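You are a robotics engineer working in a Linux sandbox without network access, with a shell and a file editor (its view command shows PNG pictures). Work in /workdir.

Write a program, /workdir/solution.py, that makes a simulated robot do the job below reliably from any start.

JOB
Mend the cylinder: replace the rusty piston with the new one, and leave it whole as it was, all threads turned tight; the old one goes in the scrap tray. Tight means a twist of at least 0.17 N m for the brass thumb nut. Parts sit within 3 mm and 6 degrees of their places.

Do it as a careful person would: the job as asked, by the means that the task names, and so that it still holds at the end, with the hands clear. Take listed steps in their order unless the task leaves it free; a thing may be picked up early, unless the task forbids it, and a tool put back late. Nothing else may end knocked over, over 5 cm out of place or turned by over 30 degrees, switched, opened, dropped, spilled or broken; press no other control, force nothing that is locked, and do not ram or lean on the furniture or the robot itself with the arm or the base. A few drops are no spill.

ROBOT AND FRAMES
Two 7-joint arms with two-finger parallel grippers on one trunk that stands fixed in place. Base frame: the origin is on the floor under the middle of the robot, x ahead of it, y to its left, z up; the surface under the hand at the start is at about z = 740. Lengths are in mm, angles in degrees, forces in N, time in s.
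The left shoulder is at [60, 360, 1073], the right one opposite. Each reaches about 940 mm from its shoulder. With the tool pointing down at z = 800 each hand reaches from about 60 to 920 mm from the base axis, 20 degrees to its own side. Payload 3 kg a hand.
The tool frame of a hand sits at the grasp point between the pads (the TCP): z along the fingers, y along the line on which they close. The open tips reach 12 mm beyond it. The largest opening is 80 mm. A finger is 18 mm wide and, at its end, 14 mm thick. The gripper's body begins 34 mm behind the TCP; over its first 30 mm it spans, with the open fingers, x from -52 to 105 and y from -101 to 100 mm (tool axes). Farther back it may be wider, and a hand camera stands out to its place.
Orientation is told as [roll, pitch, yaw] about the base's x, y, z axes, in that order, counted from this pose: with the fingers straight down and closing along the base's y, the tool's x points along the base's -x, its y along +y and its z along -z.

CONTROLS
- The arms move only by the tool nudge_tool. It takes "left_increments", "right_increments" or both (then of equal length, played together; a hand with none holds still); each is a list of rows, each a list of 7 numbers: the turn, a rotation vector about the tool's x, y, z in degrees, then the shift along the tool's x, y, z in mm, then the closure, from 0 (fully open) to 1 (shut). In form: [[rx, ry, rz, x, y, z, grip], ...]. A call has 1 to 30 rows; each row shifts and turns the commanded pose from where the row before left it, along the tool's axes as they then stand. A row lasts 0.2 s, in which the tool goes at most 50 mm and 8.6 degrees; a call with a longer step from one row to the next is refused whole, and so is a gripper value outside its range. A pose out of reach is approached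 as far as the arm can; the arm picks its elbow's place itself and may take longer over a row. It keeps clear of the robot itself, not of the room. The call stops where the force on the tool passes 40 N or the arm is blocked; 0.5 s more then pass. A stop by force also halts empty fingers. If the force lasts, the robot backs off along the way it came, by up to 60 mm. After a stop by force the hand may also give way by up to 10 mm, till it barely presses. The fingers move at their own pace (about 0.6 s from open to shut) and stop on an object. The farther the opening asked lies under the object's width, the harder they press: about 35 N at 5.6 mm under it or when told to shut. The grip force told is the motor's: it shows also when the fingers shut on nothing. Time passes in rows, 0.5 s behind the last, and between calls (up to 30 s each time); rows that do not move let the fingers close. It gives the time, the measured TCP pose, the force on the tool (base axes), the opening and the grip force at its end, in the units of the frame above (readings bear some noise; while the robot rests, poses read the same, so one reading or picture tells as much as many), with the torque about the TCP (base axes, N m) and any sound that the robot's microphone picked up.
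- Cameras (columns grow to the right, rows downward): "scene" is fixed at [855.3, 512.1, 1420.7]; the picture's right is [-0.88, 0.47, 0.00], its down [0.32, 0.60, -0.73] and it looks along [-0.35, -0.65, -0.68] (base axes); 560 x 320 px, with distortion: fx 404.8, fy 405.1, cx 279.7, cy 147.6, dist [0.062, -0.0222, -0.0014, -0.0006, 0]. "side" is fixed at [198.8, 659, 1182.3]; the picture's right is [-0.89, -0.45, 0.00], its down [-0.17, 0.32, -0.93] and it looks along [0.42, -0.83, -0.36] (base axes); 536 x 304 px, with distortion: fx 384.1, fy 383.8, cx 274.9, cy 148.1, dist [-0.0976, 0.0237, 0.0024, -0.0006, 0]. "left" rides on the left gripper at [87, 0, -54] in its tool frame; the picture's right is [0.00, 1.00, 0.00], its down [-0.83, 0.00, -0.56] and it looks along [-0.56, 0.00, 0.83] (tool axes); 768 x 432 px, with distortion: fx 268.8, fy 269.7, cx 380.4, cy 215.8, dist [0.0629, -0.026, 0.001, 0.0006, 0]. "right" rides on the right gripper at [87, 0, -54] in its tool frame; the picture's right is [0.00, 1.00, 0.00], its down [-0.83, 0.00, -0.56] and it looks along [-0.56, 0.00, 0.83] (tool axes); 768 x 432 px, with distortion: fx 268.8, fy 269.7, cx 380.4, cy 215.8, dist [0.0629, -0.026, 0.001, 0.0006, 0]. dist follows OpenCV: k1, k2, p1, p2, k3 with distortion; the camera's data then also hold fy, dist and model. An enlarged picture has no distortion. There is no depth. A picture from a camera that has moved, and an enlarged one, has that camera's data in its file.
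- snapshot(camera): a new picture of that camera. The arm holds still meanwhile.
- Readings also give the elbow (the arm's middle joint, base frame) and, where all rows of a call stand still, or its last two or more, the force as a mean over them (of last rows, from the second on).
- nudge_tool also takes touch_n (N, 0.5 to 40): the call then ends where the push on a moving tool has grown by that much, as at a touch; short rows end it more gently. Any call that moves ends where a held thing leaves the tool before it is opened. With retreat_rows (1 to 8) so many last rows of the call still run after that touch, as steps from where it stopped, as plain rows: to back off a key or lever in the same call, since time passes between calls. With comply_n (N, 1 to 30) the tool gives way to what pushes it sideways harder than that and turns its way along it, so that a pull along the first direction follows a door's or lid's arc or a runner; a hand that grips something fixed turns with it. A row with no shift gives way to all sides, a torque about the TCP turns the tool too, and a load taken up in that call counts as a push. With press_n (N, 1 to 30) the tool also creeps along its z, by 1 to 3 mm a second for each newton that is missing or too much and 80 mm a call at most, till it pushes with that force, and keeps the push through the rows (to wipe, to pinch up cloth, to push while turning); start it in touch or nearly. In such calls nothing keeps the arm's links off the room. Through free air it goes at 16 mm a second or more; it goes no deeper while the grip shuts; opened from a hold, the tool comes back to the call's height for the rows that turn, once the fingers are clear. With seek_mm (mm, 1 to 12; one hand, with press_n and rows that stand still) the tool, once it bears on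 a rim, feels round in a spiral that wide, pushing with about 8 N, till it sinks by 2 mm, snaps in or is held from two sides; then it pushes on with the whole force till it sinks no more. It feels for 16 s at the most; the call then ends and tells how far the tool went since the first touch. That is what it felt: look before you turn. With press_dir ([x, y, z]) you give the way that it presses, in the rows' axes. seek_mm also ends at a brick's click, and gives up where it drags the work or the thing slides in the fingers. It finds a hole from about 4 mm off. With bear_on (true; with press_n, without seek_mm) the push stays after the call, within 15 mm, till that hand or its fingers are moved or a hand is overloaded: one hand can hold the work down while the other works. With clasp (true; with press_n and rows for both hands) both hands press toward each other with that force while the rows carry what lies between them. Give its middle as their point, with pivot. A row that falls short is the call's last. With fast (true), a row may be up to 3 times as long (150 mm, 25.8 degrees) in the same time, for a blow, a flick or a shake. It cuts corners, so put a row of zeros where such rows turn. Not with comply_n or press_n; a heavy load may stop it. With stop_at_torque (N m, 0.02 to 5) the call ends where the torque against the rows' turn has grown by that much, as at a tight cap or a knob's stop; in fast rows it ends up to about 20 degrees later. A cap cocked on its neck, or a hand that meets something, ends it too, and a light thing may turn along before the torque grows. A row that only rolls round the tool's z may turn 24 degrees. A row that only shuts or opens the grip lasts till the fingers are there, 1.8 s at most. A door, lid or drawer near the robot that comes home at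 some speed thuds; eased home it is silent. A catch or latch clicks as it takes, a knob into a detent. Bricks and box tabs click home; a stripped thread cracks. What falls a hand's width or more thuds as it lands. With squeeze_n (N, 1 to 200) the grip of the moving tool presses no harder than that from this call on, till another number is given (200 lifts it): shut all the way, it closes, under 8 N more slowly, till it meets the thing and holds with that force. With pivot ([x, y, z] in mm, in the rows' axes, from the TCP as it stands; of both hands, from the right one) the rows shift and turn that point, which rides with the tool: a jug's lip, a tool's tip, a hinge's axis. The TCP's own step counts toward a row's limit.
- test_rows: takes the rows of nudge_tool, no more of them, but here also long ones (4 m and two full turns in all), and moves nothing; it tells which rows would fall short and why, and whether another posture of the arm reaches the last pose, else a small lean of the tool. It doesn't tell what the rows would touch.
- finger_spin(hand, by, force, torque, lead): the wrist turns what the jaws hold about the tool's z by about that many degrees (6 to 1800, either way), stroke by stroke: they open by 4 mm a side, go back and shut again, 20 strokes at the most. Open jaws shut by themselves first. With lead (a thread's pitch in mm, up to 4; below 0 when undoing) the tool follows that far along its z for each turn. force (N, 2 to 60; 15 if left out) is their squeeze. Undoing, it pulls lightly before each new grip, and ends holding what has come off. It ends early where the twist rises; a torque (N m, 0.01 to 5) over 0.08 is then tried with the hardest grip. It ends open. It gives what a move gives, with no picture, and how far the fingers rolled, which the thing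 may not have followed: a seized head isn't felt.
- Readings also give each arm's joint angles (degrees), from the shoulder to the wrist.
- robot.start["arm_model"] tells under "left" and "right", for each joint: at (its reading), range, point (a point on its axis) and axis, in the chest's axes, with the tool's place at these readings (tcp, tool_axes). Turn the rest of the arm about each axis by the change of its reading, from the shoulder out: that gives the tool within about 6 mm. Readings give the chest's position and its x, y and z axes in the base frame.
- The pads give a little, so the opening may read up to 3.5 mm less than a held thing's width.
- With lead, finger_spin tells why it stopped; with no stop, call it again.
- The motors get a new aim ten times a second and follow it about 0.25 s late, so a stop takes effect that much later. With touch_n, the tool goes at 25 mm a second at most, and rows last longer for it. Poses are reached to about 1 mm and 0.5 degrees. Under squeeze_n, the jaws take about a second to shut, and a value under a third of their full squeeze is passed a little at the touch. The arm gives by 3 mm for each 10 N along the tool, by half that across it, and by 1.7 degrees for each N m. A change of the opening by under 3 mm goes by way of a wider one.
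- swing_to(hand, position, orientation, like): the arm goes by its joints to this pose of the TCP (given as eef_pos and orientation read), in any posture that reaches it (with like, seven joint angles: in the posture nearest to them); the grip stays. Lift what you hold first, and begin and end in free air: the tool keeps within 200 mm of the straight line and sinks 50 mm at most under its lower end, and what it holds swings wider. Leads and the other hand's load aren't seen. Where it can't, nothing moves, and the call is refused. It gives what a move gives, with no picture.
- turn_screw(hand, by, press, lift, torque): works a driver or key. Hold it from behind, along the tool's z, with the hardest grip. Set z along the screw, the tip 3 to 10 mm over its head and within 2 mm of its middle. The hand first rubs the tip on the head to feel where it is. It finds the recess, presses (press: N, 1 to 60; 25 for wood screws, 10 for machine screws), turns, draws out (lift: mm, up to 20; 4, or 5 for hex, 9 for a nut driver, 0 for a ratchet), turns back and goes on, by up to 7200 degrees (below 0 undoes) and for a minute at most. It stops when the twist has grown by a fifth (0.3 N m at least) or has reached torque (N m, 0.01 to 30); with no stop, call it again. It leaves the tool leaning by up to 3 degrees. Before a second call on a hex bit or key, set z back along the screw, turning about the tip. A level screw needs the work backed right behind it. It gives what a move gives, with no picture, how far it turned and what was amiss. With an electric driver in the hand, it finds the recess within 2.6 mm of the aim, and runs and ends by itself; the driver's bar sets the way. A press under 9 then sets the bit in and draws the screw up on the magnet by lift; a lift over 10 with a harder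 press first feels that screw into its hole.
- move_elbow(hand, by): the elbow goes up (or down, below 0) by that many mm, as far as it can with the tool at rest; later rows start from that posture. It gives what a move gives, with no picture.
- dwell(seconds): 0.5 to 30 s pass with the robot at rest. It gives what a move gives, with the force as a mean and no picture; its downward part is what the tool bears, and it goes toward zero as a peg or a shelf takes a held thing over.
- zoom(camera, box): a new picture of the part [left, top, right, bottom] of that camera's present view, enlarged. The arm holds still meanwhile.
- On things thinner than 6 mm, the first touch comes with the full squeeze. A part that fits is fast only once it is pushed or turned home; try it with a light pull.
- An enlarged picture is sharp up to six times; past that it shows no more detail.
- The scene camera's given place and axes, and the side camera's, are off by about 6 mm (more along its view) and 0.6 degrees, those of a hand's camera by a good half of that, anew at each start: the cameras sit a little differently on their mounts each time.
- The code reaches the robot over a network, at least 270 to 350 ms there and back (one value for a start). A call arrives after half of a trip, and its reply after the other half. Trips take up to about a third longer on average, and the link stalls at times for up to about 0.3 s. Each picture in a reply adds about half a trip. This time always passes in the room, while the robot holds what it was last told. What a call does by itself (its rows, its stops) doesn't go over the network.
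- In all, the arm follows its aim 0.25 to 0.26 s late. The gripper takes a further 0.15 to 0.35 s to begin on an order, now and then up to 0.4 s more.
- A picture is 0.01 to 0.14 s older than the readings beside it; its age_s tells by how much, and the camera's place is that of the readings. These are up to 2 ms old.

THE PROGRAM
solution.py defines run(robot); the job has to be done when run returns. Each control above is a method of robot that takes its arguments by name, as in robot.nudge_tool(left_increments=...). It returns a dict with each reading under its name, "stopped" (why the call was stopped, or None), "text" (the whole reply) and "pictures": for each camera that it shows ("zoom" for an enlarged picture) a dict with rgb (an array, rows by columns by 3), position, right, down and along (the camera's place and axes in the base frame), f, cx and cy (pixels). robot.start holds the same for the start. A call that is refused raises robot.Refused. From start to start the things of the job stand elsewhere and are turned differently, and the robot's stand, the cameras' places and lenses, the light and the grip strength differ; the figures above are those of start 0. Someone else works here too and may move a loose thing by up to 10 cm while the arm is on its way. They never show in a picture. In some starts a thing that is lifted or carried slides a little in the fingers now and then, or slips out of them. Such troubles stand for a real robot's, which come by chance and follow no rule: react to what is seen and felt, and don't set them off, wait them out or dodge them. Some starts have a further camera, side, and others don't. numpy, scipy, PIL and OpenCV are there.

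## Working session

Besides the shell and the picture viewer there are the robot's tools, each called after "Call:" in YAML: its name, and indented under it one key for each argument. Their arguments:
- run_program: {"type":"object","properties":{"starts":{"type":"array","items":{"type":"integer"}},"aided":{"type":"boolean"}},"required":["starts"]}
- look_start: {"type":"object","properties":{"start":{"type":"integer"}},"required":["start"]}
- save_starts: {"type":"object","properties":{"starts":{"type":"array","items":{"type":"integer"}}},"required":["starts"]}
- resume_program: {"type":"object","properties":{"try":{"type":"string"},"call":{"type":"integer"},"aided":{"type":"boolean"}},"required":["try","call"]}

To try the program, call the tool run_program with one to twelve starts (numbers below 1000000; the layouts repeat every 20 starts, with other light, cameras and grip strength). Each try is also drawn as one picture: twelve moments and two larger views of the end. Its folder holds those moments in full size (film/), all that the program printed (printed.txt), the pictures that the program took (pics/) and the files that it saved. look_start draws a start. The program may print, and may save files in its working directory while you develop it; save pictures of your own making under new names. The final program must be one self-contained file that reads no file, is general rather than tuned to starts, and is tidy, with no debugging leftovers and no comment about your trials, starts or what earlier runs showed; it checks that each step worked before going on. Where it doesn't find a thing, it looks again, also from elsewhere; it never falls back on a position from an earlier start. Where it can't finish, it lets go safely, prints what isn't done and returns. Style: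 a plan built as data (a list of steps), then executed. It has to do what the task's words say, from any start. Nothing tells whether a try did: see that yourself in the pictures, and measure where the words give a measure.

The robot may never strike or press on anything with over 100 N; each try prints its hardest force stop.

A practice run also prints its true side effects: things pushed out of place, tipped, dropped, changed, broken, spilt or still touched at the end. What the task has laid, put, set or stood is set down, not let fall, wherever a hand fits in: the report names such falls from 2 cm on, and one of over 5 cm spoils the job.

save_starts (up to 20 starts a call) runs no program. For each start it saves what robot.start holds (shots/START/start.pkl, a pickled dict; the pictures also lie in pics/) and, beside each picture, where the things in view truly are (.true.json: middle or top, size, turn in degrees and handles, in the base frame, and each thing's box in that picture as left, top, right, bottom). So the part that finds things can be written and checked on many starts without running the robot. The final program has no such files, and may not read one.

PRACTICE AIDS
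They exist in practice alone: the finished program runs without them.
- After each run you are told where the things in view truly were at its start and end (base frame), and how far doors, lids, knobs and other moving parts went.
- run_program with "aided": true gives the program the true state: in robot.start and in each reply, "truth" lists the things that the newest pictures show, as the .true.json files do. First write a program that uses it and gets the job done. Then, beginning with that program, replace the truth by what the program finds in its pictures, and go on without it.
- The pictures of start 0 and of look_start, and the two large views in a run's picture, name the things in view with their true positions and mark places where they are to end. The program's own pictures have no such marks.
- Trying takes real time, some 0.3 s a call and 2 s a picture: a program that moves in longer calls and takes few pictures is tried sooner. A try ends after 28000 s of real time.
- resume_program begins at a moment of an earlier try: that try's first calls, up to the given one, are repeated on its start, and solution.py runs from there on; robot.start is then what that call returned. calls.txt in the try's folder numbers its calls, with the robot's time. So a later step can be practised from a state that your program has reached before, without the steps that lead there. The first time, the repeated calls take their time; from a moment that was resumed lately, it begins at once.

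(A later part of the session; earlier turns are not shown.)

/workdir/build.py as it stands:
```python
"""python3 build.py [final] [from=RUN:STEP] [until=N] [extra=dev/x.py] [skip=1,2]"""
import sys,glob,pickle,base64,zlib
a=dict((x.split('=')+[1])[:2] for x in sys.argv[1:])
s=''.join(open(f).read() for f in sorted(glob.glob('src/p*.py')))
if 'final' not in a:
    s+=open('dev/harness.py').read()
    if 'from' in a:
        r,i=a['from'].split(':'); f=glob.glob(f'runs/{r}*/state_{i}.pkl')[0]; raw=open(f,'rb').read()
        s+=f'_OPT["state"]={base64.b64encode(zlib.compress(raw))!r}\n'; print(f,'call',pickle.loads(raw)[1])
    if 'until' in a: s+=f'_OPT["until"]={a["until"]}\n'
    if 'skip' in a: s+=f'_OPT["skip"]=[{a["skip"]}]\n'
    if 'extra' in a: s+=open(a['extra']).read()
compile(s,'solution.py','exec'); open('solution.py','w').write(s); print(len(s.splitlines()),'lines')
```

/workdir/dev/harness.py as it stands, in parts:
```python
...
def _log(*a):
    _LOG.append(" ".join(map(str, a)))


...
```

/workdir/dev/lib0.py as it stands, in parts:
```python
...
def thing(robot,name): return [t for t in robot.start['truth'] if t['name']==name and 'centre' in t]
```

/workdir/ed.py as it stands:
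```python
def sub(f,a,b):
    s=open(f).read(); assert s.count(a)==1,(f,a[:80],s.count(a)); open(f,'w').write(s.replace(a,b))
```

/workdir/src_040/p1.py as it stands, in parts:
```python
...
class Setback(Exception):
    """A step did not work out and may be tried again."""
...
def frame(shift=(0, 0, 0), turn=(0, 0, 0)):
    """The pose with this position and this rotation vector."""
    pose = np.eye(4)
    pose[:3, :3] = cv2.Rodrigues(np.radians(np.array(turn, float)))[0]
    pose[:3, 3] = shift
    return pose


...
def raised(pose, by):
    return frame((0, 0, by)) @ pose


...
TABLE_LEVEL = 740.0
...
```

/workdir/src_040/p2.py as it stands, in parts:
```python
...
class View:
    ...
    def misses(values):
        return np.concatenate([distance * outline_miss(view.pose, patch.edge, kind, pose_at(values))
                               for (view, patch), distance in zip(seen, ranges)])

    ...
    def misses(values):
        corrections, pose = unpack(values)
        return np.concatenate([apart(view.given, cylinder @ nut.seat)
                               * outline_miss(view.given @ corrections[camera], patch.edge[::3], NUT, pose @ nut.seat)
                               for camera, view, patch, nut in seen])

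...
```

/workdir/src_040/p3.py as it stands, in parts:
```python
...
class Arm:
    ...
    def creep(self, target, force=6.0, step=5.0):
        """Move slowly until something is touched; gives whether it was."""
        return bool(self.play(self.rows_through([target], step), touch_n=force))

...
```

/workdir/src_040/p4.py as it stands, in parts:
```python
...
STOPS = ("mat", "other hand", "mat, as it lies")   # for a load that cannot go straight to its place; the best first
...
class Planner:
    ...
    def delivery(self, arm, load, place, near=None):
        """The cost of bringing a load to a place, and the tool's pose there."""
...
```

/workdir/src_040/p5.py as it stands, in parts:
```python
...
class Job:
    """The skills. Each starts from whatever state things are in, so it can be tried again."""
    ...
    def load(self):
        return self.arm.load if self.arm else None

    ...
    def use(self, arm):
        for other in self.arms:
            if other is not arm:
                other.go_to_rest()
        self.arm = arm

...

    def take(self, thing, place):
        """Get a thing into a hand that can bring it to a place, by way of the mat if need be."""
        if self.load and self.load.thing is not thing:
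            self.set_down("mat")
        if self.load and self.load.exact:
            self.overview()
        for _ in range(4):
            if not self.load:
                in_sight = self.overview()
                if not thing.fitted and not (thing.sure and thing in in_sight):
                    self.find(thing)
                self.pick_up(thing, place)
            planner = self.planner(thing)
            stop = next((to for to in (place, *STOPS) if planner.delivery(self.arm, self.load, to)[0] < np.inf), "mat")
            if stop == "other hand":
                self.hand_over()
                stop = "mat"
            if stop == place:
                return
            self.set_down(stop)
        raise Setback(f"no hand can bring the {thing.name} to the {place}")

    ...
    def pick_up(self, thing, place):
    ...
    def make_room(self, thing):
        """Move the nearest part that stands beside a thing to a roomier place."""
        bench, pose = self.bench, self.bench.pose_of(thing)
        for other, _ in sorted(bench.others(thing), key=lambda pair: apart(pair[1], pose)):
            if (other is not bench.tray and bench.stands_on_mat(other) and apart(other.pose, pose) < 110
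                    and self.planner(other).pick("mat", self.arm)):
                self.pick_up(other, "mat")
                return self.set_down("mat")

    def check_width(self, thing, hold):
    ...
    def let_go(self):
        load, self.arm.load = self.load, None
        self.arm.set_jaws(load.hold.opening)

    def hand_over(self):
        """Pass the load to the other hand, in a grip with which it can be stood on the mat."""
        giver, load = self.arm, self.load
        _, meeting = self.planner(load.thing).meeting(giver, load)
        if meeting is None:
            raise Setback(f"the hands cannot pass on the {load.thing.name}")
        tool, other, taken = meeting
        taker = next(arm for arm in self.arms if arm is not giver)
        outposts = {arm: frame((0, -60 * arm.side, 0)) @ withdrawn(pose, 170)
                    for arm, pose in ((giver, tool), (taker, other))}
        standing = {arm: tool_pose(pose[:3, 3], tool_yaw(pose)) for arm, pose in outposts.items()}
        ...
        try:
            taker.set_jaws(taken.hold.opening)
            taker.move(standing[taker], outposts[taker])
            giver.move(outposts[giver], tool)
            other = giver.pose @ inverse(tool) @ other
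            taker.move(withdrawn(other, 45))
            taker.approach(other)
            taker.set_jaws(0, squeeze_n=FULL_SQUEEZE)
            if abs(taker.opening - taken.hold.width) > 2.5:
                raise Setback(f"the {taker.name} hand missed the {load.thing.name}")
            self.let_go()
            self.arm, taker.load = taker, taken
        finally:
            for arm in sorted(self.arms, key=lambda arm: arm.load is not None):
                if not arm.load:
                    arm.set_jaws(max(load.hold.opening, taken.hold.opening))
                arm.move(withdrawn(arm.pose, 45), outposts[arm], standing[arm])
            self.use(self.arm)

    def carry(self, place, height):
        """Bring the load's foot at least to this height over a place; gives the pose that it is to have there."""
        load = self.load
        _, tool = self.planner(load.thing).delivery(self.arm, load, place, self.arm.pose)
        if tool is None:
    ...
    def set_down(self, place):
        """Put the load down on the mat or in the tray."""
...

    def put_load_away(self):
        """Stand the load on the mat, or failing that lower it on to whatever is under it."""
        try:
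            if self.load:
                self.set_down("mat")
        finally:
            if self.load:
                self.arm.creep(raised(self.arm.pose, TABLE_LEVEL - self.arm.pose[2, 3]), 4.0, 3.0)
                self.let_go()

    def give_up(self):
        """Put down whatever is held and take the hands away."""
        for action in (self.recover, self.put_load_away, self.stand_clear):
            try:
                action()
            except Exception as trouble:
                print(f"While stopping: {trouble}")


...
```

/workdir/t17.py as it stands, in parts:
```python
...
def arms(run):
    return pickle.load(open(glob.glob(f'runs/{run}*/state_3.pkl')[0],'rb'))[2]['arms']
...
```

```bash
cd /workdir && cat > e_.py <<'EOF'
from ed import sub
f='src/p5.py'
sub(f,'''    def take(self, thing, place):
        """Get a thing into a hand that can bring it to a place, by way of the mat if need be."""
        if self.load and self.load.thing is not thing:
            self.set_down("mat")
''','''    def next_stop(self, *places):
        """The first of these places to which the load can be brought; the mat if there is none."""
        planner = self.planner(self.load.thing)
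        return next((to for to in places if planner.delivery(self.arm, self.load, to)[0] < np.inf), "mat")

    def put_load_away(self):
        """Stand the load on a free part of the mat, or lay it there."""
        if self.load:
            self.set_down(self.next_stop("mat", "mat, as it lies"))

    def take(self, thing, place):
        """Get a thing into a hand that can bring it to a place, by way of the mat if need be."""
        if self.load and self.load.thing is not thing:
            self.put_load_away()
''')
sub(f,'''            planner = self.planner(thing)
            stop = next((to for to in (place, *STOPS) if planner.delivery(self.arm, self.load, to)[0] < np.inf), "mat")
''','''            stop = self.next_stop(place, *STOPS)
''')
sub(f,'''                self.pick_up(other, "mat")
                return self.set_down("mat")
''','''                self.pick_up(other, "mat")
                return self.put_load_away()
''')
sub(f,'''        """Pass the load to the other hand, in a grip with which it can be stood on the mat."""
''','''        """Pass the load to the other hand, in a grip with which it can be stood up; put it down if that misses."""
''')
sub(f,'''            if abs(taker.opening - taken.hold.width) > 2.5:
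                raise Setback(f"the {taker.name} hand missed the {load.thing.name}")
            self.let_go()
            self.arm, taker.load = taker, taken
''','''            if abs(taker.opening - taken.hold.width) <= 2.5:
                self.let_go()
                self.arm, taker.load = taker, taken
''')
sub(f,'''            self.use(self.arm)

    def carry(''','''            self.use(self.arm)
        if self.arm is giver:
            self.put_load_away()
            raise Setback(f"the {taker.name} hand missed the {load.thing.name}")

    def carry(''')
sub(f,'''    def put_load_away(self):
        """Stand the load on the mat, or failing that lower it on to whatever is under it."""
        try:
            if self.load:
                self.set_down("mat")
        finally:
            if self.load:
                self.arm.creep(raised(self.arm.pose, TABLE_LEVEL - self.arm.pose[2, 3]), 4.0, 3.0)
                self.let_go()
''','''    def lower_load(self):
        """Leave a load that can go nowhere else on whatever is under it."""
        if self.load:
            self.arm.creep(raised(self.arm.pose, TABLE_LEVEL - self.arm.pose[2, 3]), 4.0, 3.0)
            self.let_go()
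''')
sub(f,'''(self.recover, self.put_load_away, self.stand_clear)''','''(self.recover, self.put_load_away, self.lower_load, self.stand_clear)''')
EOF
python3 e_.py && diff src_040/p5.py src/p5.py | head -100; awk 'length>120' src/*.py
cat > dev/e10.py <<'EOF'


# first hand-over: believe a grip that is 22 degrees off, so that the taker misses
_over, _n = Job.hand_over, [0]


def _bad(job):
    _n[0] += 1
    if _n[0] == 1:
        way = 1 if int(job.arms[0].robot.start["left_eef_pos"][0] * 10) % 2 else -1
        _log("SKEW", way)
        job.load.grip = frame((0, 0, job.load.hold.short), (0, 22 * way, 0)) @ frame((0, 0, -job.load.hold.short)) @ job.load.grip
    _over(job)


Job.hand_over = _bad
EOF
python3 build.py extra=dev/e10.py until=8
```

```text
191a192,201
>     def next_stop(self, *places):
>         """The first of these places to which the load can be brought; the mat if there is none."""
>         planner = self.planner(self.load.thing)
>         return next((to for to in places if planner.delivery(self.arm, self.load, to)[0] < np.inf), "mat")
> 
>     def put_load_away(self):
>         """Stand the load on a free part of the mat, or lay it there."""
>         if self.load:
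>             self.set_down(self.next_stop("mat", "mat, as it lies"))
> 
195c205
<             self.set_down("mat")
---
>             self.put_load_away()
204,205c214
<             planner = self.planner(thing)
<             stop = next((to for to in (place, *STOPS) if planner.delivery(self.arm, self.load, to)[0] < np.inf), "mat")
---
>             stop = self.next_stop(place, *STOPS)
264c273
<                 return self.set_down("mat")
---
>                 return self.put_load_away()
276c285
<         """Pass the load to the other hand, in a grip with which it can be stood on the mat."""
---
>         """Pass the load to the other hand, in a grip with which it can be stood up; put it down if that misses."""
295,298c304,306
<             if abs(taker.opening - taken.hold.width) > 2.5:
<                 raise Setback(f"the {taker.name} hand missed the {load.thing.name}")
<             self.let_go()
<             self.arm, taker.load = taker, taken
---
>             if abs(taker.opening - taken.hold.width) <= 2.5:
>                 self.let_go()
>                 self.arm, taker.load = taker, taken
304a313,315
>         if self.arm is giver:
>             self.put_load_away()
>             raise Setback(f"the {taker.name} hand missed the {load.thing.name}")
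539,547c550,554
<     def put_load_away(self):
<         """Stand the load on the mat, or failing that lower it on to whatever is under it."""
<         try:
<             if self.load:
<                 self.set_down("mat")
<         finally:
<             if self.load:
<                 self.arm.creep(raised(self.arm.pose, TABLE_LEVEL - self.arm.pose[2, 3]), 4.0, 3.0)
<                 self.let_go()
---
>     def lower_load(self):
>         """Leave a load that can go nowhere else on whatever is under it."""
>         if self.load:
>             self.arm.creep(raised(self.arm.pose, TABLE_LEVEL - self.arm.pose[2, 3]), 4.0, 3.0)
>             self.let_go()
551c558
<         for action in (self.recover, self.put_load_away, self.stand_clear):
---
>         for action in (self.recover, self.put_load_away, self.lower_load, self.stand_clear):
2058 lines
```

```bash
cd /workdir && ls && md5sum solution.py final_040.py && diff -r src src_040; cat dev/e10.py
```

```text
build.py
dev
e_.py
ed.py
ev.py
final_029.py
final_040.py
mid.py
mkcases.py
mont.py
my
pics
pl.py
pv.py
pv2.py
runs
shots
solution.py
solution_027.py
src
src_012
src_015
src_017
src_024
src_027
src_040
src_old
src_push
start0
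t1.py
t10.py
t11.py
t12.py
t13.py
t14.py
t15.py
t16.py
t17.py
t18.py
t19.py
t2.py
t20.py
t21.py
t22.py
t23.py
t24.py
t25.py
t26.py
t27.py
t28.py
t29.py
t3.py
t30.py
t31.py
t32.py
t33.py
t34.py
t35.py
t4.py
t5.py
t6.py
t7.py
t8.py
t9.py
truth.py
tt.py
bd965b5baab613e499f4fc4be564e3d6  solution.py
4332195aeb2b7822bfc68e57101b9254  final_040.py
diff -r src/p5.py src_040/p5.py
192,201d191
<     def next_stop(self, *places):
<         """The first of these places to which the load can be brought; the mat if there is none."""
<         planner = self.planner(self.load.thing)
<         return next((to for to in places if planner.delivery(self.arm, self.load, to)[0] < np.inf), "mat")
< 
<     def put_load_away(self):
<         """Stand the load on a free part of the mat, or lay it there."""
<         if self.load:
<             self.set_down(self.next_stop("mat", "mat, as it lies"))
< 
205c195
<             self.put_load_away()
---
>             self.set_down("mat")
214c204,205
<             stop = self.next_stop(place, *STOPS)
---
>             planner = self.planner(thing)
>             stop = next((to for to in (place, *STOPS) if planner.delivery(self.arm, self.load, to)[0] < np.inf), "mat")
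273c264
<                 return self.put_load_away()
---
>                 return self.set_down("mat")
285c276
<         """Pass the load to the other hand, in a grip with which it can be stood up; put it down if that misses."""
---
>         """Pass the load to the other hand, in a grip with which it can be stood on the mat."""
304,306c295,298
<             if abs(taker.opening - taken.hold.width) <= 2.5:
<                 self.let_go()
<                 self.arm, taker.load = taker, taken
---
>             if abs(taker.opening - taken.hold.width) > 2.5:
>                 raise Setback(f"the {taker.name} hand missed the {load.thing.name}")
>             self.let_go()
>             self.arm, taker.load = taker, taken
313,315d304
<         if self.arm is giver:
<             self.put_load_away()
<             raise Setback(f"the {taker.name} hand missed the {load.thing.name}")
550,554c539,547
<     def lower_load(self):
<         """Leave a load that can go nowhere else on whatever is under it."""
<         if self.load:
<             self.arm.creep(raised(self.arm.pose, TABLE_LEVEL - self.arm.pose[2, 3]), 4.0, 3.0)
<             self.let_go()
---
>     def put_load_away(self):
>         """Stand the load on the mat, or failing that lower it on to whatever is under it."""
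>         try:
>             if self.load:
>                 self.set_down("mat")
>         finally:
>             if self.load:
>                 self.arm.creep(raised(self.arm.pose, TABLE_LEVEL - self.arm.pose[2, 3]), 4.0, 3.0)
>                 self.let_go()
558c551
<         for action in (self.recover, self.put_load_away, self.lower_load, self.stand_clear):
---
>         for action in (self.recover, self.put_load_away, self.stand_clear):


# first hand-over: believe a grip that is 22 degrees off, so that the taker misses
_over, _n = Job.hand_over, [0]


def _bad(job):
    _n[0] += 1
    if _n[0] == 1:
        way = 1 if int(job.arms[0].robot.start["left_eef_pos"][0] * 10) % 2 else -1
        _log("SKEW", way)
        job.load.grip = frame((0, 0, job.load.hold.short), (0, 22 * way, 0)) @ frame((0, 0, -job.load.hold.short)) @ job.load.grip
    _over(job)


Job.hand_over = _bad
```

```bash
cd /workdir && cat src/p5.py
```

```text
# ---------------------------------------------------------------- the work

LOOKOUTS = ((420, 0, 1100), (420, 260, 1080), (420, -260, 1080), (560, 120, 1030), (560, -140, 1030), (300, 0, 1100))
CALIBRATION_VIEWS = ((0, 1000, 0), (0, 940, 110), (-65, 915, 0), (65, 915, 0), (0, 940, -110))  # turn, height, aside
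TURNING_SQUEEZE, FULL_SQUEEZE = 25.0, 200.0
SNUG_TWIST, TIGHT_TWIST = 0.15, 0.25
LAST_TURN = 24.0                # more on a tight nut, which takes as much of it as the pads can pass on
OVER_BUSH = MAT_LEVEL + 115.5   # the lowest TCP at which fingers that turn a nut pass over the cover's bush
SHORT_OF_SEAT = 50.0            # by this angle a nut is left until its fellow is down too
MOST_STROKES = 16


class Job:
    """The skills. Each starts from whatever state things are in, so it can be tried again."""

    def __init__(self, robot):
        self.arms = [Arm(robot, name) for name in ("left", "right")]
        self.arm = None     # the one at work; the other rests out of its way
        self.bench = Bench()
        self.tried = []     # the arms and tool poses that the present step has tried

    @property
    def load(self):
        return self.arm.load if self.arm else None

    def planner(self, thing):
        return Planner(self.bench, self.arms, thing, self.tried)

    # ---- getting about

    def use(self, arm):
        for other in self.arms:
            if other is not arm:
                other.go_to_rest()
        self.arm = arm

    def use_nearest(self, point):
        """Keep the arm at work if it has a load or reaches a point with ease, else take the nearer one."""
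        tool = tool_pose(point, 0)
        if not self.load and (self.arm is None or self.arm.overreach(tool) > -30):
            self.use(min(self.arms, key=lambda arm: arm.overreach(tool)))

    def free_height(self, tool):
        points = corners_of(hand_boxes(self.arm.opening)).reshape(-1, 3)
        if self.load:
            points = np.r_[points, apply(self.load.grip, self.load.thing.kind.skin)]
        return self.bench.free_height(tool, -(points @ tool[2, :3]).min())

    def travel(self, target):
        """Go up, across over everything, and down to a pose."""
        if not self.load and abs(self.arm.swivel) > MOST_SWIVEL:
            self.arm.unknot()
        ends = (self.arm.pose, target)
        height = max(map(self.free_height, ends))
        self.arm.move(*[raised(pose, height - pose[2, 3]) for pose in ends if pose[2, 3] < height - 2], target)

    def skim(self, target):
        """Carry the load to a pose or over it, no higher than it must be to pass the things on its way."""
        arm = self.arm
        path = arm.path([raised(target, arm.pose[2, 3] - target[2, 3])], 20.0)
        least = self.bench.clear_heights(path, self.load)
        least[[0, -1]] = np.maximum(least[[0, -1]], (arm.pose[2, 3], target[2, 3]))
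        hill = np.minimum(np.maximum.accumulate(least), np.maximum.accumulate(least[::-1])[::-1])
        rows_off = abs(np.subtract.outer(range(len(path)), range(len(path))))
        ramps = (hill - 22.0 * np.maximum(rows_off - 1, 0)).max(1)
        arm.glide([raised(pose, height - pose[2, 3])
                   for pose, height in zip([path[0], *path, path[-1]], [ramps[0], *ramps, least[-1]])], 31.0)

    def viewpoint(self, point, turn, height, aside=0.0):
        """The tool pose from which the camera looks at a point, or as near to that as the arm reaches."""
        arm = self.arm
        tool = tool_pose((0, 0, height), arm.bearing(point) + turn)
        for _ in range(2):
            camera = tool @ arm.mount
            aim = camera[:3, 3] + camera[:3, 2] * (point[2] - camera[2, 3]) / camera[2, 2]
            tool[:2, 3] += (point - aim + aside * tool[:3, 1])[:2]
            tool[2, 3] = max(height, self.free_height(tool))
        return arm.within_reach(tool)

    # ---- looking

    def wide_views(self, near=None):
        """Views from one place after another, first round a pose if one is given."""
        for turn in (-40, 40, 0, -90, 90, 150) if near is not None else ():
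            point = np.array([*near[:2, 3], MAT_LEVEL])
            self.use_nearest(point)
            self.travel(self.viewpoint(point, turn * self.arm.side, OVER_THINGS))
            yield self.arm.look()
        for position in LOOKOUTS:
            self.use_nearest(position)
            self.arm.rise(OVER_THINGS)
            self.arm.move(tool_pose(position, 0))
            yield self.arm.look()

    def survey(self):
        """Look round until the cylinder and the tray have been seen."""
        if not any(self.bench.tray in self.bench.take_in(view) for view in self.wide_views()):
            raise Setback("the cylinder and the tray are not both in sight")

    def overview(self):
        """Look over the whole mat; gives the loose things in sight."""
        self.travel(self.viewpoint(self.bench.cylinder[:3, 3], 0, OVER_THINGS))
        return self.bench.take_in(self.arm.look())

    def find(self, thing):
        """Search for a loose thing and measure how it stands or lies."""
        views, ruled_out = [], []
        for view in self.wide_views(thing.pose):
            views.append(view)
            self.bench.note_leaflet(view)
            for point in self.bench.candidates(thing, views):
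                if all(np.linalg.norm(point - other) > 20 for other in ruled_out):
                    pose = self.examine(thing, point)
                    if pose is not None:
                        return self.bench.settle(thing, pose)
                    ruled_out.append(point)
        raise Setback(f"the {thing.name} is nowhere to be seen")

    def examine(self, thing, point):
        """The thing's pose from the three clearest close views of a point; None if it is not there."""
        bench, kind, views = self.bench, thing.kind, []
        radius = np.linalg.norm(kind.skin - kind.middle, axis=1).max()
        self.use_nearest(point)
        turns = self.arm.side * np.array([-50, 0, 50, 90, -90, 130, 170])
        tools = [self.viewpoint(point, turn, point[2] + 120) for turn in turns]
        tools.sort(key=lambda tool: -min(16.0, bench.sight_gap(thing, point, (tool @ self.arm.mount)[:3, 3])))
        for tool in tools[:3]:
            self.travel(tool)
            views.append(self.arm.look(point + lathe((0.8 * radius, 0)), 22.0))
        seen = [(view, bench.patch_of(view, thing, frame(point - kind.middle), 20.0)) for view in views]
        seen = [(view, patch) for view, patch in seen if patch]
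        if kind is COVER and not seen:
            plates = [pose for view in views if (pose := bench.cover_on_its_back(view, point, 12.0)) is not None]
            return fit_cover(views, plates[1], (4, 4, 4, 14, 7, 3)) if len(plates) >= 2 else None
        return measure(kind, seen) if len(seen) >= 2 else None

    def locate(self, thing):
        """From just over a thing's place, make sure that it is there and measure it once more."""
        bench, kind, pose = self.bench, thing.kind, None
        if thing.fitted:
            return self.locate_cylinder()
        view = self.arm.look(apply(thing.pose, kind.skin if kind is COVER else kind.hull), 18.0)
        if kind is COVER and tilt_of(thing.pose) > 90:
            pose = thing.pose if cover_shows([view], thing.pose, 2.5) else None
        elif patch := bench.patch_of(view, thing, thing.pose, 12.0):
            pose, miss = fit_outline(kind, [(view, patch)], thing.pose, (20, 20, 0, 0, 0, 0), axes=np.eye(4))
            pose = pose if miss < (0.7 if tilt_of(pose) < 0.1 else 1.5) else None
        if pose is None:
            thing.sure = False
            raise Setback(f"the {thing.name} is not as it was last seen")
        plate = fit_plate(view, COVER_PLATE, pose) if kind is COVER and bench.stands_on_mat(thing) else None
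        thing.pose = pose if plate is None else upright(pose[:3, 3], yaw_of(plate))

    def locate_cylinder(self):
        """Make sure of the cylinder's place by its base plate, or else by the bush of the cover on it."""
        bench, before, cover = self.bench, self.bench.cylinder, self.bench.cover
        view = self.arm.look(apply(before, slab(*BASE_PLATE[:2], (BASE_PLATE[2], ROD_TOP - 30))), 12.0)
        seen = bench.note_cylinder(view, 1.0) or cover.fitted and bench.patch_of(view, cover, bench.pose_of(cover), 2.5)
        if not seen or apart(before, bench.cylinder) > 10:
            raise Setback("the cylinder is not where it was last seen")

    def see_grip(self):
        """The load's pose in the tool's frame, as the camera makes it out."""
        arm, load, kind = self.arm, self.load, self.load.thing.kind
        view = arm.look(apply(arm.pose @ load.seen, kind.hull), 18.0)
        tool = view.given @ inverse(arm.mount)
        patch = self.bench.patch_of(view, load.thing, tool @ load.seen, 30.0)
        for spread in ((0.5, 0.5, 2, 0, 1.5, 0), (3, 0.5, 10, 0, 20, 0)) if patch else ():
            pose, miss = fit_outline(kind, [(view, patch)], tool @ load.seen, spread, axes=tool)
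            if miss < 0.5:
                return inverse(tool) @ pose
        load.exact = False
        raise Setback(f"the {load.thing.name} does not sit in the fingers as it should")

    def check_grip(self, first=False):
        """Allow for it if the load has slid in the fingers; at the first look, a little is the camera's own error."""
        load = self.load
        if not load.exact or load.thing.kind is RUSTY_PISTON:
            return
        seen = self.see_grip()
        before, now = (apply(inverse(self.arm.mount) @ grip, load.thing.kind.middle) for grip in (load.seen, seen))
        if np.linalg.norm(np.cross(before, unit(now))) > (1.5 if first else 0.7) or turned(load.seen, seen) > 3:
            load.exact = apart(load.seen, seen) < 12 and turned(load.seen, seen) < 8
            load.grip, load.seen = load.grip @ inverse(load.seen) @ seen, seen
        elif first:
            load.seen = seen
        if not load.exact:
            raise Setback(f"the {load.thing.name} slid in the fingers")

    # ---- handling

    def next_stop(self, *places):
        """The first of these places to which the load can be brought; the mat if there is none."""
        planner = self.planner(self.load.thing)
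        return next((to for to in places if planner.delivery(self.arm, self.load, to)[0] < np.inf), "mat")

    def put_load_away(self):
        """Stand the load on a free part of the mat, or lay it there."""
        if self.load:
            self.set_down(self.next_stop("mat", "mat, as it lies"))

    def take(self, thing, place):
        """Get a thing into a hand that can bring it to a place, by way of the mat if need be."""
        if self.load and self.load.thing is not thing:
            self.put_load_away()
        if self.load and self.load.exact:
            self.overview()
        for _ in range(4):
            if not self.load:
                in_sight = self.overview()
                if not thing.fitted and not (thing.sure and thing in in_sight):
                    self.find(thing)
                self.pick_up(thing, place)
            stop = self.next_stop(place, *STOPS)
            if stop == "other hand":
                self.hand_over()
                stop = "mat"
            if stop == place:
                return
            self.set_down(stop)
        raise Setback(f"no hand can bring the {thing.name} to the {place}")

    def reach_for(self, thing, hold, tool):
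        """Bring the open jaws round a thing."""
        arm, before = self.arm, self.bench.pose_of(thing)
        self.tried.append((arm, tool))
        if abs(arm.opening - hold.opening) > 1.5:
            arm.set_jaws(hold.opening)
        self.travel(raised(tool, HOVER))
        self.locate(thing)
        arm.approach(self.bench.pose_of(thing) @ inverse(before) @ tool)

    def pick_up(self, thing, place):
        choice = self.planner(thing).pick(place, self.arm)
        if choice is None:
            self.make_room(thing)
            thing.sure = False
            raise Setback(f"no hand can get at the {thing.name}")
        arm, load, tool = choice
        self.use(arm)
        self.reach_for(thing, load.hold, tool)
        if thing.fitted and thing.kind is NUT:
            self.unscrew(thing)
        else:
            arm.set_jaws(0, squeeze_n=FULL_SQUEEZE)
            self.check_width(thing, load.hold)
            load.grip[[0, 2], 3] = (inverse(arm.pose) @ self.bench.pose_of(thing))[[0, 2], 3]
        self.lift(load)

    def lift(self, load):
        """Draw a gripped thing clear of its place; put it back if it catches there or is left hanging by its edge."""
        arm, thing = self.arm, load.thing
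        start, grip, was_fitted = arm.pose, load.grip, thing.fitted
        clear = raised(start, thing.entry + 6 - thing.proud) if was_fitted else raised(withdrawn(start, 7), 2)
        arm.load, load.seen = load, grip
        thing.pose, thing.fitted, thing.sure = start @ grip, False, True
        caught = all(arm.creep(clear, 9.0, 3.0) for _ in range(3))
        if not caught:
            self.check_grip(first=True)
        if caught or not was_fitted and apart(load.grip, grip) > 4:
            arm.creep(start, 4.0, 2.0)
            self.let_go()
            thing.fitted, thing.sure = was_fitted, False
            raise Setback(f"the {thing.name} does not come away with the fingers")

    def make_room(self, thing):
        """Move the nearest part that stands beside a thing to a roomier place."""
        bench, pose = self.bench, self.bench.pose_of(thing)
        for other, _ in sorted(bench.others(thing), key=lambda pair: apart(pair[1], pose)):
            if (other is not bench.tray and bench.stands_on_mat(other) and apart(other.pose, pose) < 110
                    and self.planner(other).pick("mat", self.arm)):
                self.pick_up(other, "mat")
                return self.put_load_away()

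    def check_width(self, thing, hold):
        if abs(self.arm.opening - hold.width) > 2.5:
            thing.sure = False
            raise Setback(f"the fingers missed the {thing.name}")

    def let_go(self):
        load, self.arm.load = self.load, None
        self.arm.set_jaws(load.hold.opening)

    def hand_over(self):
        """Pass the load to the other hand, in a grip with which it can be stood up; put it down if that misses."""
        giver, load = self.arm, self.load
        _, meeting = self.planner(load.thing).meeting(giver, load)
        if meeting is None:
            raise Setback(f"the hands cannot pass on the {load.thing.name}")
        tool, other, taken = meeting
        taker = next(arm for arm in self.arms if arm is not giver)
        outposts = {arm: frame((0, -60 * arm.side, 0)) @ withdrawn(pose, 170)
                    for arm, pose in ((giver, tool), (taker, other))}
        standing = {arm: tool_pose(pose[:3, 3], tool_yaw(pose)) for arm, pose in outposts.items()}
        self.travel(standing[giver])
        try:
            taker.set_jaws(taken.hold.opening)
            taker.move(standing[taker], outposts[taker])
            giver.move(outposts[giver], tool)
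            other = giver.pose @ inverse(tool) @ other
            taker.move(withdrawn(other, 45))
            taker.approach(other)
            taker.set_jaws(0, squeeze_n=FULL_SQUEEZE)
            if abs(taker.opening - taken.hold.width) <= 2.5:
                self.let_go()
                self.arm, taker.load = taker, taken
        finally:
            for arm in sorted(self.arms, key=lambda arm: arm.load is not None):
                if not arm.load:
                    arm.set_jaws(max(load.hold.opening, taken.hold.opening))
                arm.move(withdrawn(arm.pose, 45), outposts[arm], standing[arm])
            self.use(self.arm)
        if self.arm is giver:
            self.put_load_away()
            raise Setback(f"the {taker.name} hand missed the {load.thing.name}")

    def carry(self, place, height):
        """Bring the load's foot at least to this height over a place; gives the pose that it is to have there."""
        load = self.load
        _, tool = self.planner(load.thing).delivery(self.arm, load, place, self.arm.pose)
        if tool is None:
            raise Setback(f"the {self.arm.name} hand cannot bring the {load.thing.name} to the {place}")
        self.tried.append((self.arm, tool))
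        self.skim(raised(tool, height - apply(tool @ load.grip, load.thing.kind.skin)[:, 2].min()))
        return tool @ load.grip

    def set_down(self, place):
        """Put the load down on the mat or in the tray."""
        arm, load, thing, bench = self.arm, self.load, self.load.thing, self.bench
        goal = self.carry(place, MAT_LEVEL)
        if place == "tray" and not (bench.note_thing(arm.look(), bench.tray)
                                    and bench.in_tray(apply(goal, (0, 0, 45)), 40)):
            raise Setback("the tray is not where it was last seen")
        self.check_grip()
        tool = goal @ inverse(load.grip)
        touched = arm.creep(raised(tool, 10), 4.0, 4.0) or arm.creep(raised(tool, -18), 3.0, 1.5)
        early = arm.pose[2, 3] - tool[2, 3]
        load.exact = load.exact and touched and place == "mat" and early < 6
        if not touched or early > thing.kind.play + 7:
            raise Setback(f"the {thing.name} did not touch down where it should")
        self.let_go()
        if load.exact:
            thing.pose = upright((*thing.pose[:2, 3], MAT_LEVEL), yaw_of(thing.pose))
        thing.sure = load.exact
        arm.rise(arm.pose[2, 3] + HOVER)

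    def insert(self):
        """Lower the load into its place on the cylinder; a nut comes to rest on the start of its thread."""
        def height():
            return (arm.pose @ load.grip)[2, 3] - MAT_LEVEL - seat[2, 3]

        arm, load, thing, bench = self.arm, self.load, self.load.thing, self.bench
        seat = inverse(bench.cylinder) @ self.carry("cylinder", MAT_LEVEL + ROD_TOP + 18)
        self.locate_cylinder()
        self.check_grip()
        proud = THREAD_LENGTH if thing.kind is NUT else 0.0
        arm.approach(raised(bench.cylinder @ seat @ inverse(load.grip), thing.entry + 4))
        arm.creep(raised(arm.pose, proud - 4 - height()), 5.0, 1.5)
        try:
            for remedy in (self.check_grip, arm.feel_for_hole, self.check_grip, arm.feel_for_hole):
                if height() > proud + 2.5:
                    remedy()
            if height() > proud + 2.5:
                raise Setback(f"the {thing.name} does not go into its place")
        except Setback:
            arm.creep(raised(arm.pose, thing.entry + 10 - height()), 15.0)
            raise
        thing.fitted, thing.proud, arm.load = True, proud, None

    # ---- turning a nut

    def over_nut(self, nut, yaw):
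        x, y, z = apply(self.bench.pose_of(nut), NUT.hull.max(0) * (0, 0, 1))
        return tool_pose((x, y, max(z, OVER_BUSH)), yaw)

    def wind_up(self, nut, way, sink=0.0):
        """Open the jaws, roll back for a new stroke and centre on the nut."""
        arm = self.arm
        arm.play([arm.row(shift=(0, 0, sink))] + arm.jaw_rows(NUT.holds[0].opening)
                 + arm.roll_rows(-way * arm.roll_room(-way)))
        arm.approach(self.over_nut(nut, tool_yaw(arm.pose)))

    def turn(self, nut, angle, pace, squeeze, then=(), **options):
        """Grip a nut and turn it clockwise; gives how far the hand went and whether the twist stopped it."""
        arm, before = self.arm, self.arm.yaw()
        gripping = arm.jaw_rows(0) if arm.closure < 1 else []
        stopped = arm.play(gripping + arm.roll_rows(angle, pace) + [arm.row(shift=(0, 0, z)) for z in then],
                           squeeze_n=squeeze, **options)
        self.check_width(nut, NUT.holds[0])
        angle = before - arm.yaw()
        nut.proud = min(THREAD_LENGTH, nut.proud - THREAD_PITCH * angle / 360)
        return angle, "torque grew" in (stopped or "")

    def unscrew(self, nut):
        """Turn a nut back, stroke by stroke, until a light pull shows that it is free."""
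        arm, pull = self.arm, 0.0
        for _ in range(MOST_STROKES):
            self.wind_up(nut, -1, pull)
            angle = arm.roll_room(-1)
            pull = 3.0 if nut.proud + THREAD_PITCH * angle / 360 > THREAD_LENGTH else 0.0
            self.turn(nut, -angle, 24.0, TURNING_SQUEEZE, then=(-pull, 0, 0, 0) if pull else ())
            if pull and arm.force[2] > -2:
                arm.play([arm.row(shift=(0, 0, -1.5))] + [arm.row()] * 3, squeeze_n=FULL_SQUEEZE)
                if arm.force[2] > -2:
                    return
        raise Setback(f"the {nut.name} does not come off")

    def screw_down(self, nut, angle, pace, squeeze):
        """Turn a nut down, stroke by stroke, by an angle or until it is snug; gives how far it went."""
        arm, done = self.arm, 0.0
        for _ in range(MOST_STROKES):
            if arm.roll_room(1) < 30:
                self.wind_up(nut, 1)
            stroke, snug = self.turn(nut, min(angle - done, arm.roll_room(1)), pace, squeeze, stop_at_torque=SNUG_TWIST)
            done += stroke
            if snug or done > angle - 8:
                return done
        raise Setback(f"the {nut.name} does not turn down")

    def reach_for_nut(self, nut):
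        """Bring the open jaws round a nut on its stud, with room to turn it either way."""
        self.use_nearest(self.bench.pose_of(nut)[:3, 3])
        self.reach_for(nut, NUT.holds[0], self.over_nut(nut, self.arm.middle_yaw(self.over_nut(nut, 0)) + 60))

    def leave_nut(self, nut):
        """Let go of a nut and look down on it; gives how far over its seat it is."""
        arm, pose = self.arm, self.bench.pose_of(nut)
        arm.set_jaws(NUT.holds[0].opening)
        arm.rise(arm.pose[2, 3] + HOVER)
        view = arm.look(apply(pose, NUT.hull), 14.0)
        patch = self.bench.patch_of(view, nut, pose, 10.0)
        if patch is None:
            raise Setback(f"the {nut.name} does not show on its stud")
        return nut.proud + fit_outline(NUT, [(view, patch)], pose, (0.2, 0.2, 10, 0, 0, 0))[0][2, 3] - pose[2, 3]

    # ---- the steps

    def calibrate(self):
        """Find how the hand cameras really sit, and the cylinder's exact place, from views of the two nuts."""
        bench, seen, miss = self.bench, [], np.inf
        if bench.cylinder is None:
            self.survey()
        for arm in sorted(self.arms, key=lambda arm: arm is not self.arm):
            self.use(arm)
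            for turn, height, aside in CALIBRATION_VIEWS:
                self.travel(self.viewpoint(apply(bench.cylinder, (0, 0, NUT_SEAT + 10)), turn, height, aside))
                view = arm.look(np.concatenate([apply(bench.pose_of(nut), NUT.hull) for nut in bench.nuts]), 20.0)
                patches = [(view.patch_of(NUT, bench.pose_of(nut), 18.0), nut) for nut in bench.nuts]
                seen += [(arm.name, view, patch, nut) for patch, nut in patches if patch]
                if len(seen) >= 2:
                    corrections, bench.cylinder, miss = fit_cameras(seen, bench.cylinder)
                    for each in self.arms:
                        each.correction = corrections.get(each.name, np.eye(4))
        if len(seen) < 12 or miss > 0.35:
            for arm in self.arms:
                arm.correction = np.eye(4)
            bench.cylinder = None
            raise Setback("the views of the nuts do not agree")

    def find_spare(self, name):
        self.overview()
        self.find(self.bench.things[name])

    def set_aside(self, name):
        thing = self.bench.things[name]
        if not (self.load or thing.fitted or thing.sure):
            self.find(thing)
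        if self.load or not self.bench.stands_on_mat(thing):
            self.take(thing, "mat")
            self.set_down("mat")
            self.locate(thing) if thing.sure else self.find(thing)
        if thing.fitted or thing.pose[2, 3] > MAT_LEVEL + 30:
            raise Setback(f"the {name} is not on the mat")

    def scrap(self, name):
        bench, thing = self.bench, self.bench.things[name]
        if not (self.load or thing.fitted or thing.sure):
            self.find(thing)
        if self.load or not bench.in_tray(bench.pose_of(thing)[:3, 3]) or self.planner(thing).pick("tray", self.arm):
            self.take(thing, "tray")
            self.set_down("tray")
            self.find(thing)
        if thing.fitted or not bench.in_tray(thing.pose[:3, 3]):
            raise Setback(f"the {name} is not in the tray")

    def fit(self, name):
        thing = self.bench.things[name]
        self.take(thing, "cylinder")
        opening = self.load.hold.opening
        self.insert()
        self.arm.set_jaws(opening)
        self.arm.rise(self.free_height(self.arm.pose))

    def screw_on(self, name):
        """Run a nut down to just short of the cover, which one nut alone would tilt."""
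        nut = self.bench.things[name]
        self.take(nut, "cylinder")
        self.insert()
        self.screw_down(nut, 360 * THREAD_LENGTH / THREAD_PITCH - SHORT_OF_SEAT, 24.0, TURNING_SQUEEZE)
        proud = self.leave_nut(nut)
        if proud > 2.0:
            nut.proud = proud
            raise Setback(f"the {name} stopped short of the cover")

    def seat_cover(self):
        """Draw the cover down flat: one nut is eased back until the other meets it after a short turn."""
        first, second = self.bench.nuts
        for _ in range(4):
            self.reach_for_nut(first)
            self.screw_down(first, 720.0, 4.0, FULL_SQUEEZE)
            self.turn(first, -25.0, 8.0, FULL_SQUEEZE)
            self.leave_nut(first)
            self.reach_for_nut(second)
            angle = self.screw_down(second, 720.0, 4.0, FULL_SQUEEZE)
            self.leave_nut(second)
            if angle < 130:
                return
        raise Setback("the cover does not come down flat")

    def tighten(self, name):
        """Turn a nut on in small steps until it bears the twist that makes it tight, and then finger-tight."""
        nut, twists = self.bench.things[name], [0.0]
        self.reach_for_nut(nut)
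        while np.mean(twists[-2:]) < TIGHT_TWIST and len(twists) < 45:
            self.turn(nut, 2.0, 2.0, FULL_SQUEEZE)
            twists.append(self.arm.twist)
        self.turn(nut, LAST_TURN, 1.5, FULL_SQUEEZE)
        if abs(self.leave_nut(nut)) > 2.5 or np.mean(twists[-2:]) < TIGHT_TWIST:
            raise Setback(f"the {name} is not tight yet")

    def stand_clear(self):
        self.use(None)

    def recover(self, afresh=False):
        """After a setback: open fingers without a load and ease the arms; to start afresh, put a load down."""
        arm = self.arm
        if arm is None or self.bench.cylinder is None:
            return
        if not arm.load and arm.closure > 0.99:
            arm.set_jaws(min(80.0, arm.opening + 9))
        for each in self.arms:
            if each.stuck:
                each.unknot()
        self.use(arm)
        if not arm.load:
            arm.rise(self.free_height(arm.pose))
        elif afresh:
            self.put_load_away()

    def lower_load(self):
        """Leave a load that can go nowhere else on whatever is under it."""
        if self.load:
            self.arm.creep(raised(self.arm.pose, TABLE_LEVEL - self.arm.pose[2, 3]), 4.0, 3.0)
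            self.let_go()

    def give_up(self):
        """Put down whatever is held and take the hands away."""
        for action in (self.recover, self.put_load_away, self.lower_load, self.stand_clear):
            try:
                action()
            except Exception as trouble:
                print(f"While stopping: {trouble}")


@dataclass(frozen=True)
class Step:
    words: str
    skill: callable
    subjects: tuple = ()


PLAN = [
    Step("find the cylinder and the tray", Job.survey),
    Step("calibrate the hand cameras", Job.calibrate),
    Step("find the new piston", Job.find_spare, ("new piston",)),
    Step("take off the first nut", Job.set_aside, ("first nut",)),
    Step("take off the second nut", Job.set_aside, ("second nut",)),
    Step("take off the cover", Job.set_aside, ("cover",)),
    Step("put the rusty piston in the tray", Job.scrap, ("rusty piston",)),
    Step("fit the new piston", Job.fit, ("new piston",)),
    Step("fit the cover", Job.fit, ("cover",)),
    Step("screw on the first nut", Job.screw_on, ("first nut",)),
    Step("screw on the second nut", Job.screw_on, ("second nut",)),
    Step("draw the cover down flat", Job.seat_cover),
    Step("tighten the first nut", Job.tighten, ("first nut",)),
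    Step("tighten the second nut", Job.tighten, ("second nut",)),
    Step("take the hands away", Job.stand_clear),
]
ATTEMPTS = 10


def carry_out(job, step):
    """Try a step until it works; gives whether it did."""
    job.tried.clear()
    for attempt in range(ATTEMPTS):
        try:
            if attempt:
                job.recover(afresh=attempt % 3 == 0)
            step.skill(job, *step.subjects)
            return True
        except Exception as setback:
            print(f"Setback while trying to {step.words}: {setback}.")
    return False


def run(robot):
    job = Job(robot)
    for index, step in enumerate(PLAN):
        if not carry_out(job, step):
            job.give_up()
            print("Not done: " + "; ".join(later.words for later in PLAN[index:]) + ".")
            return
    print("The cylinder is mended.")
```

```bash
cd /workdir && python3 build.py extra=dev/e10.py until=8 && python3 -m py_compile solution.py
```

```text
2058 lines
```

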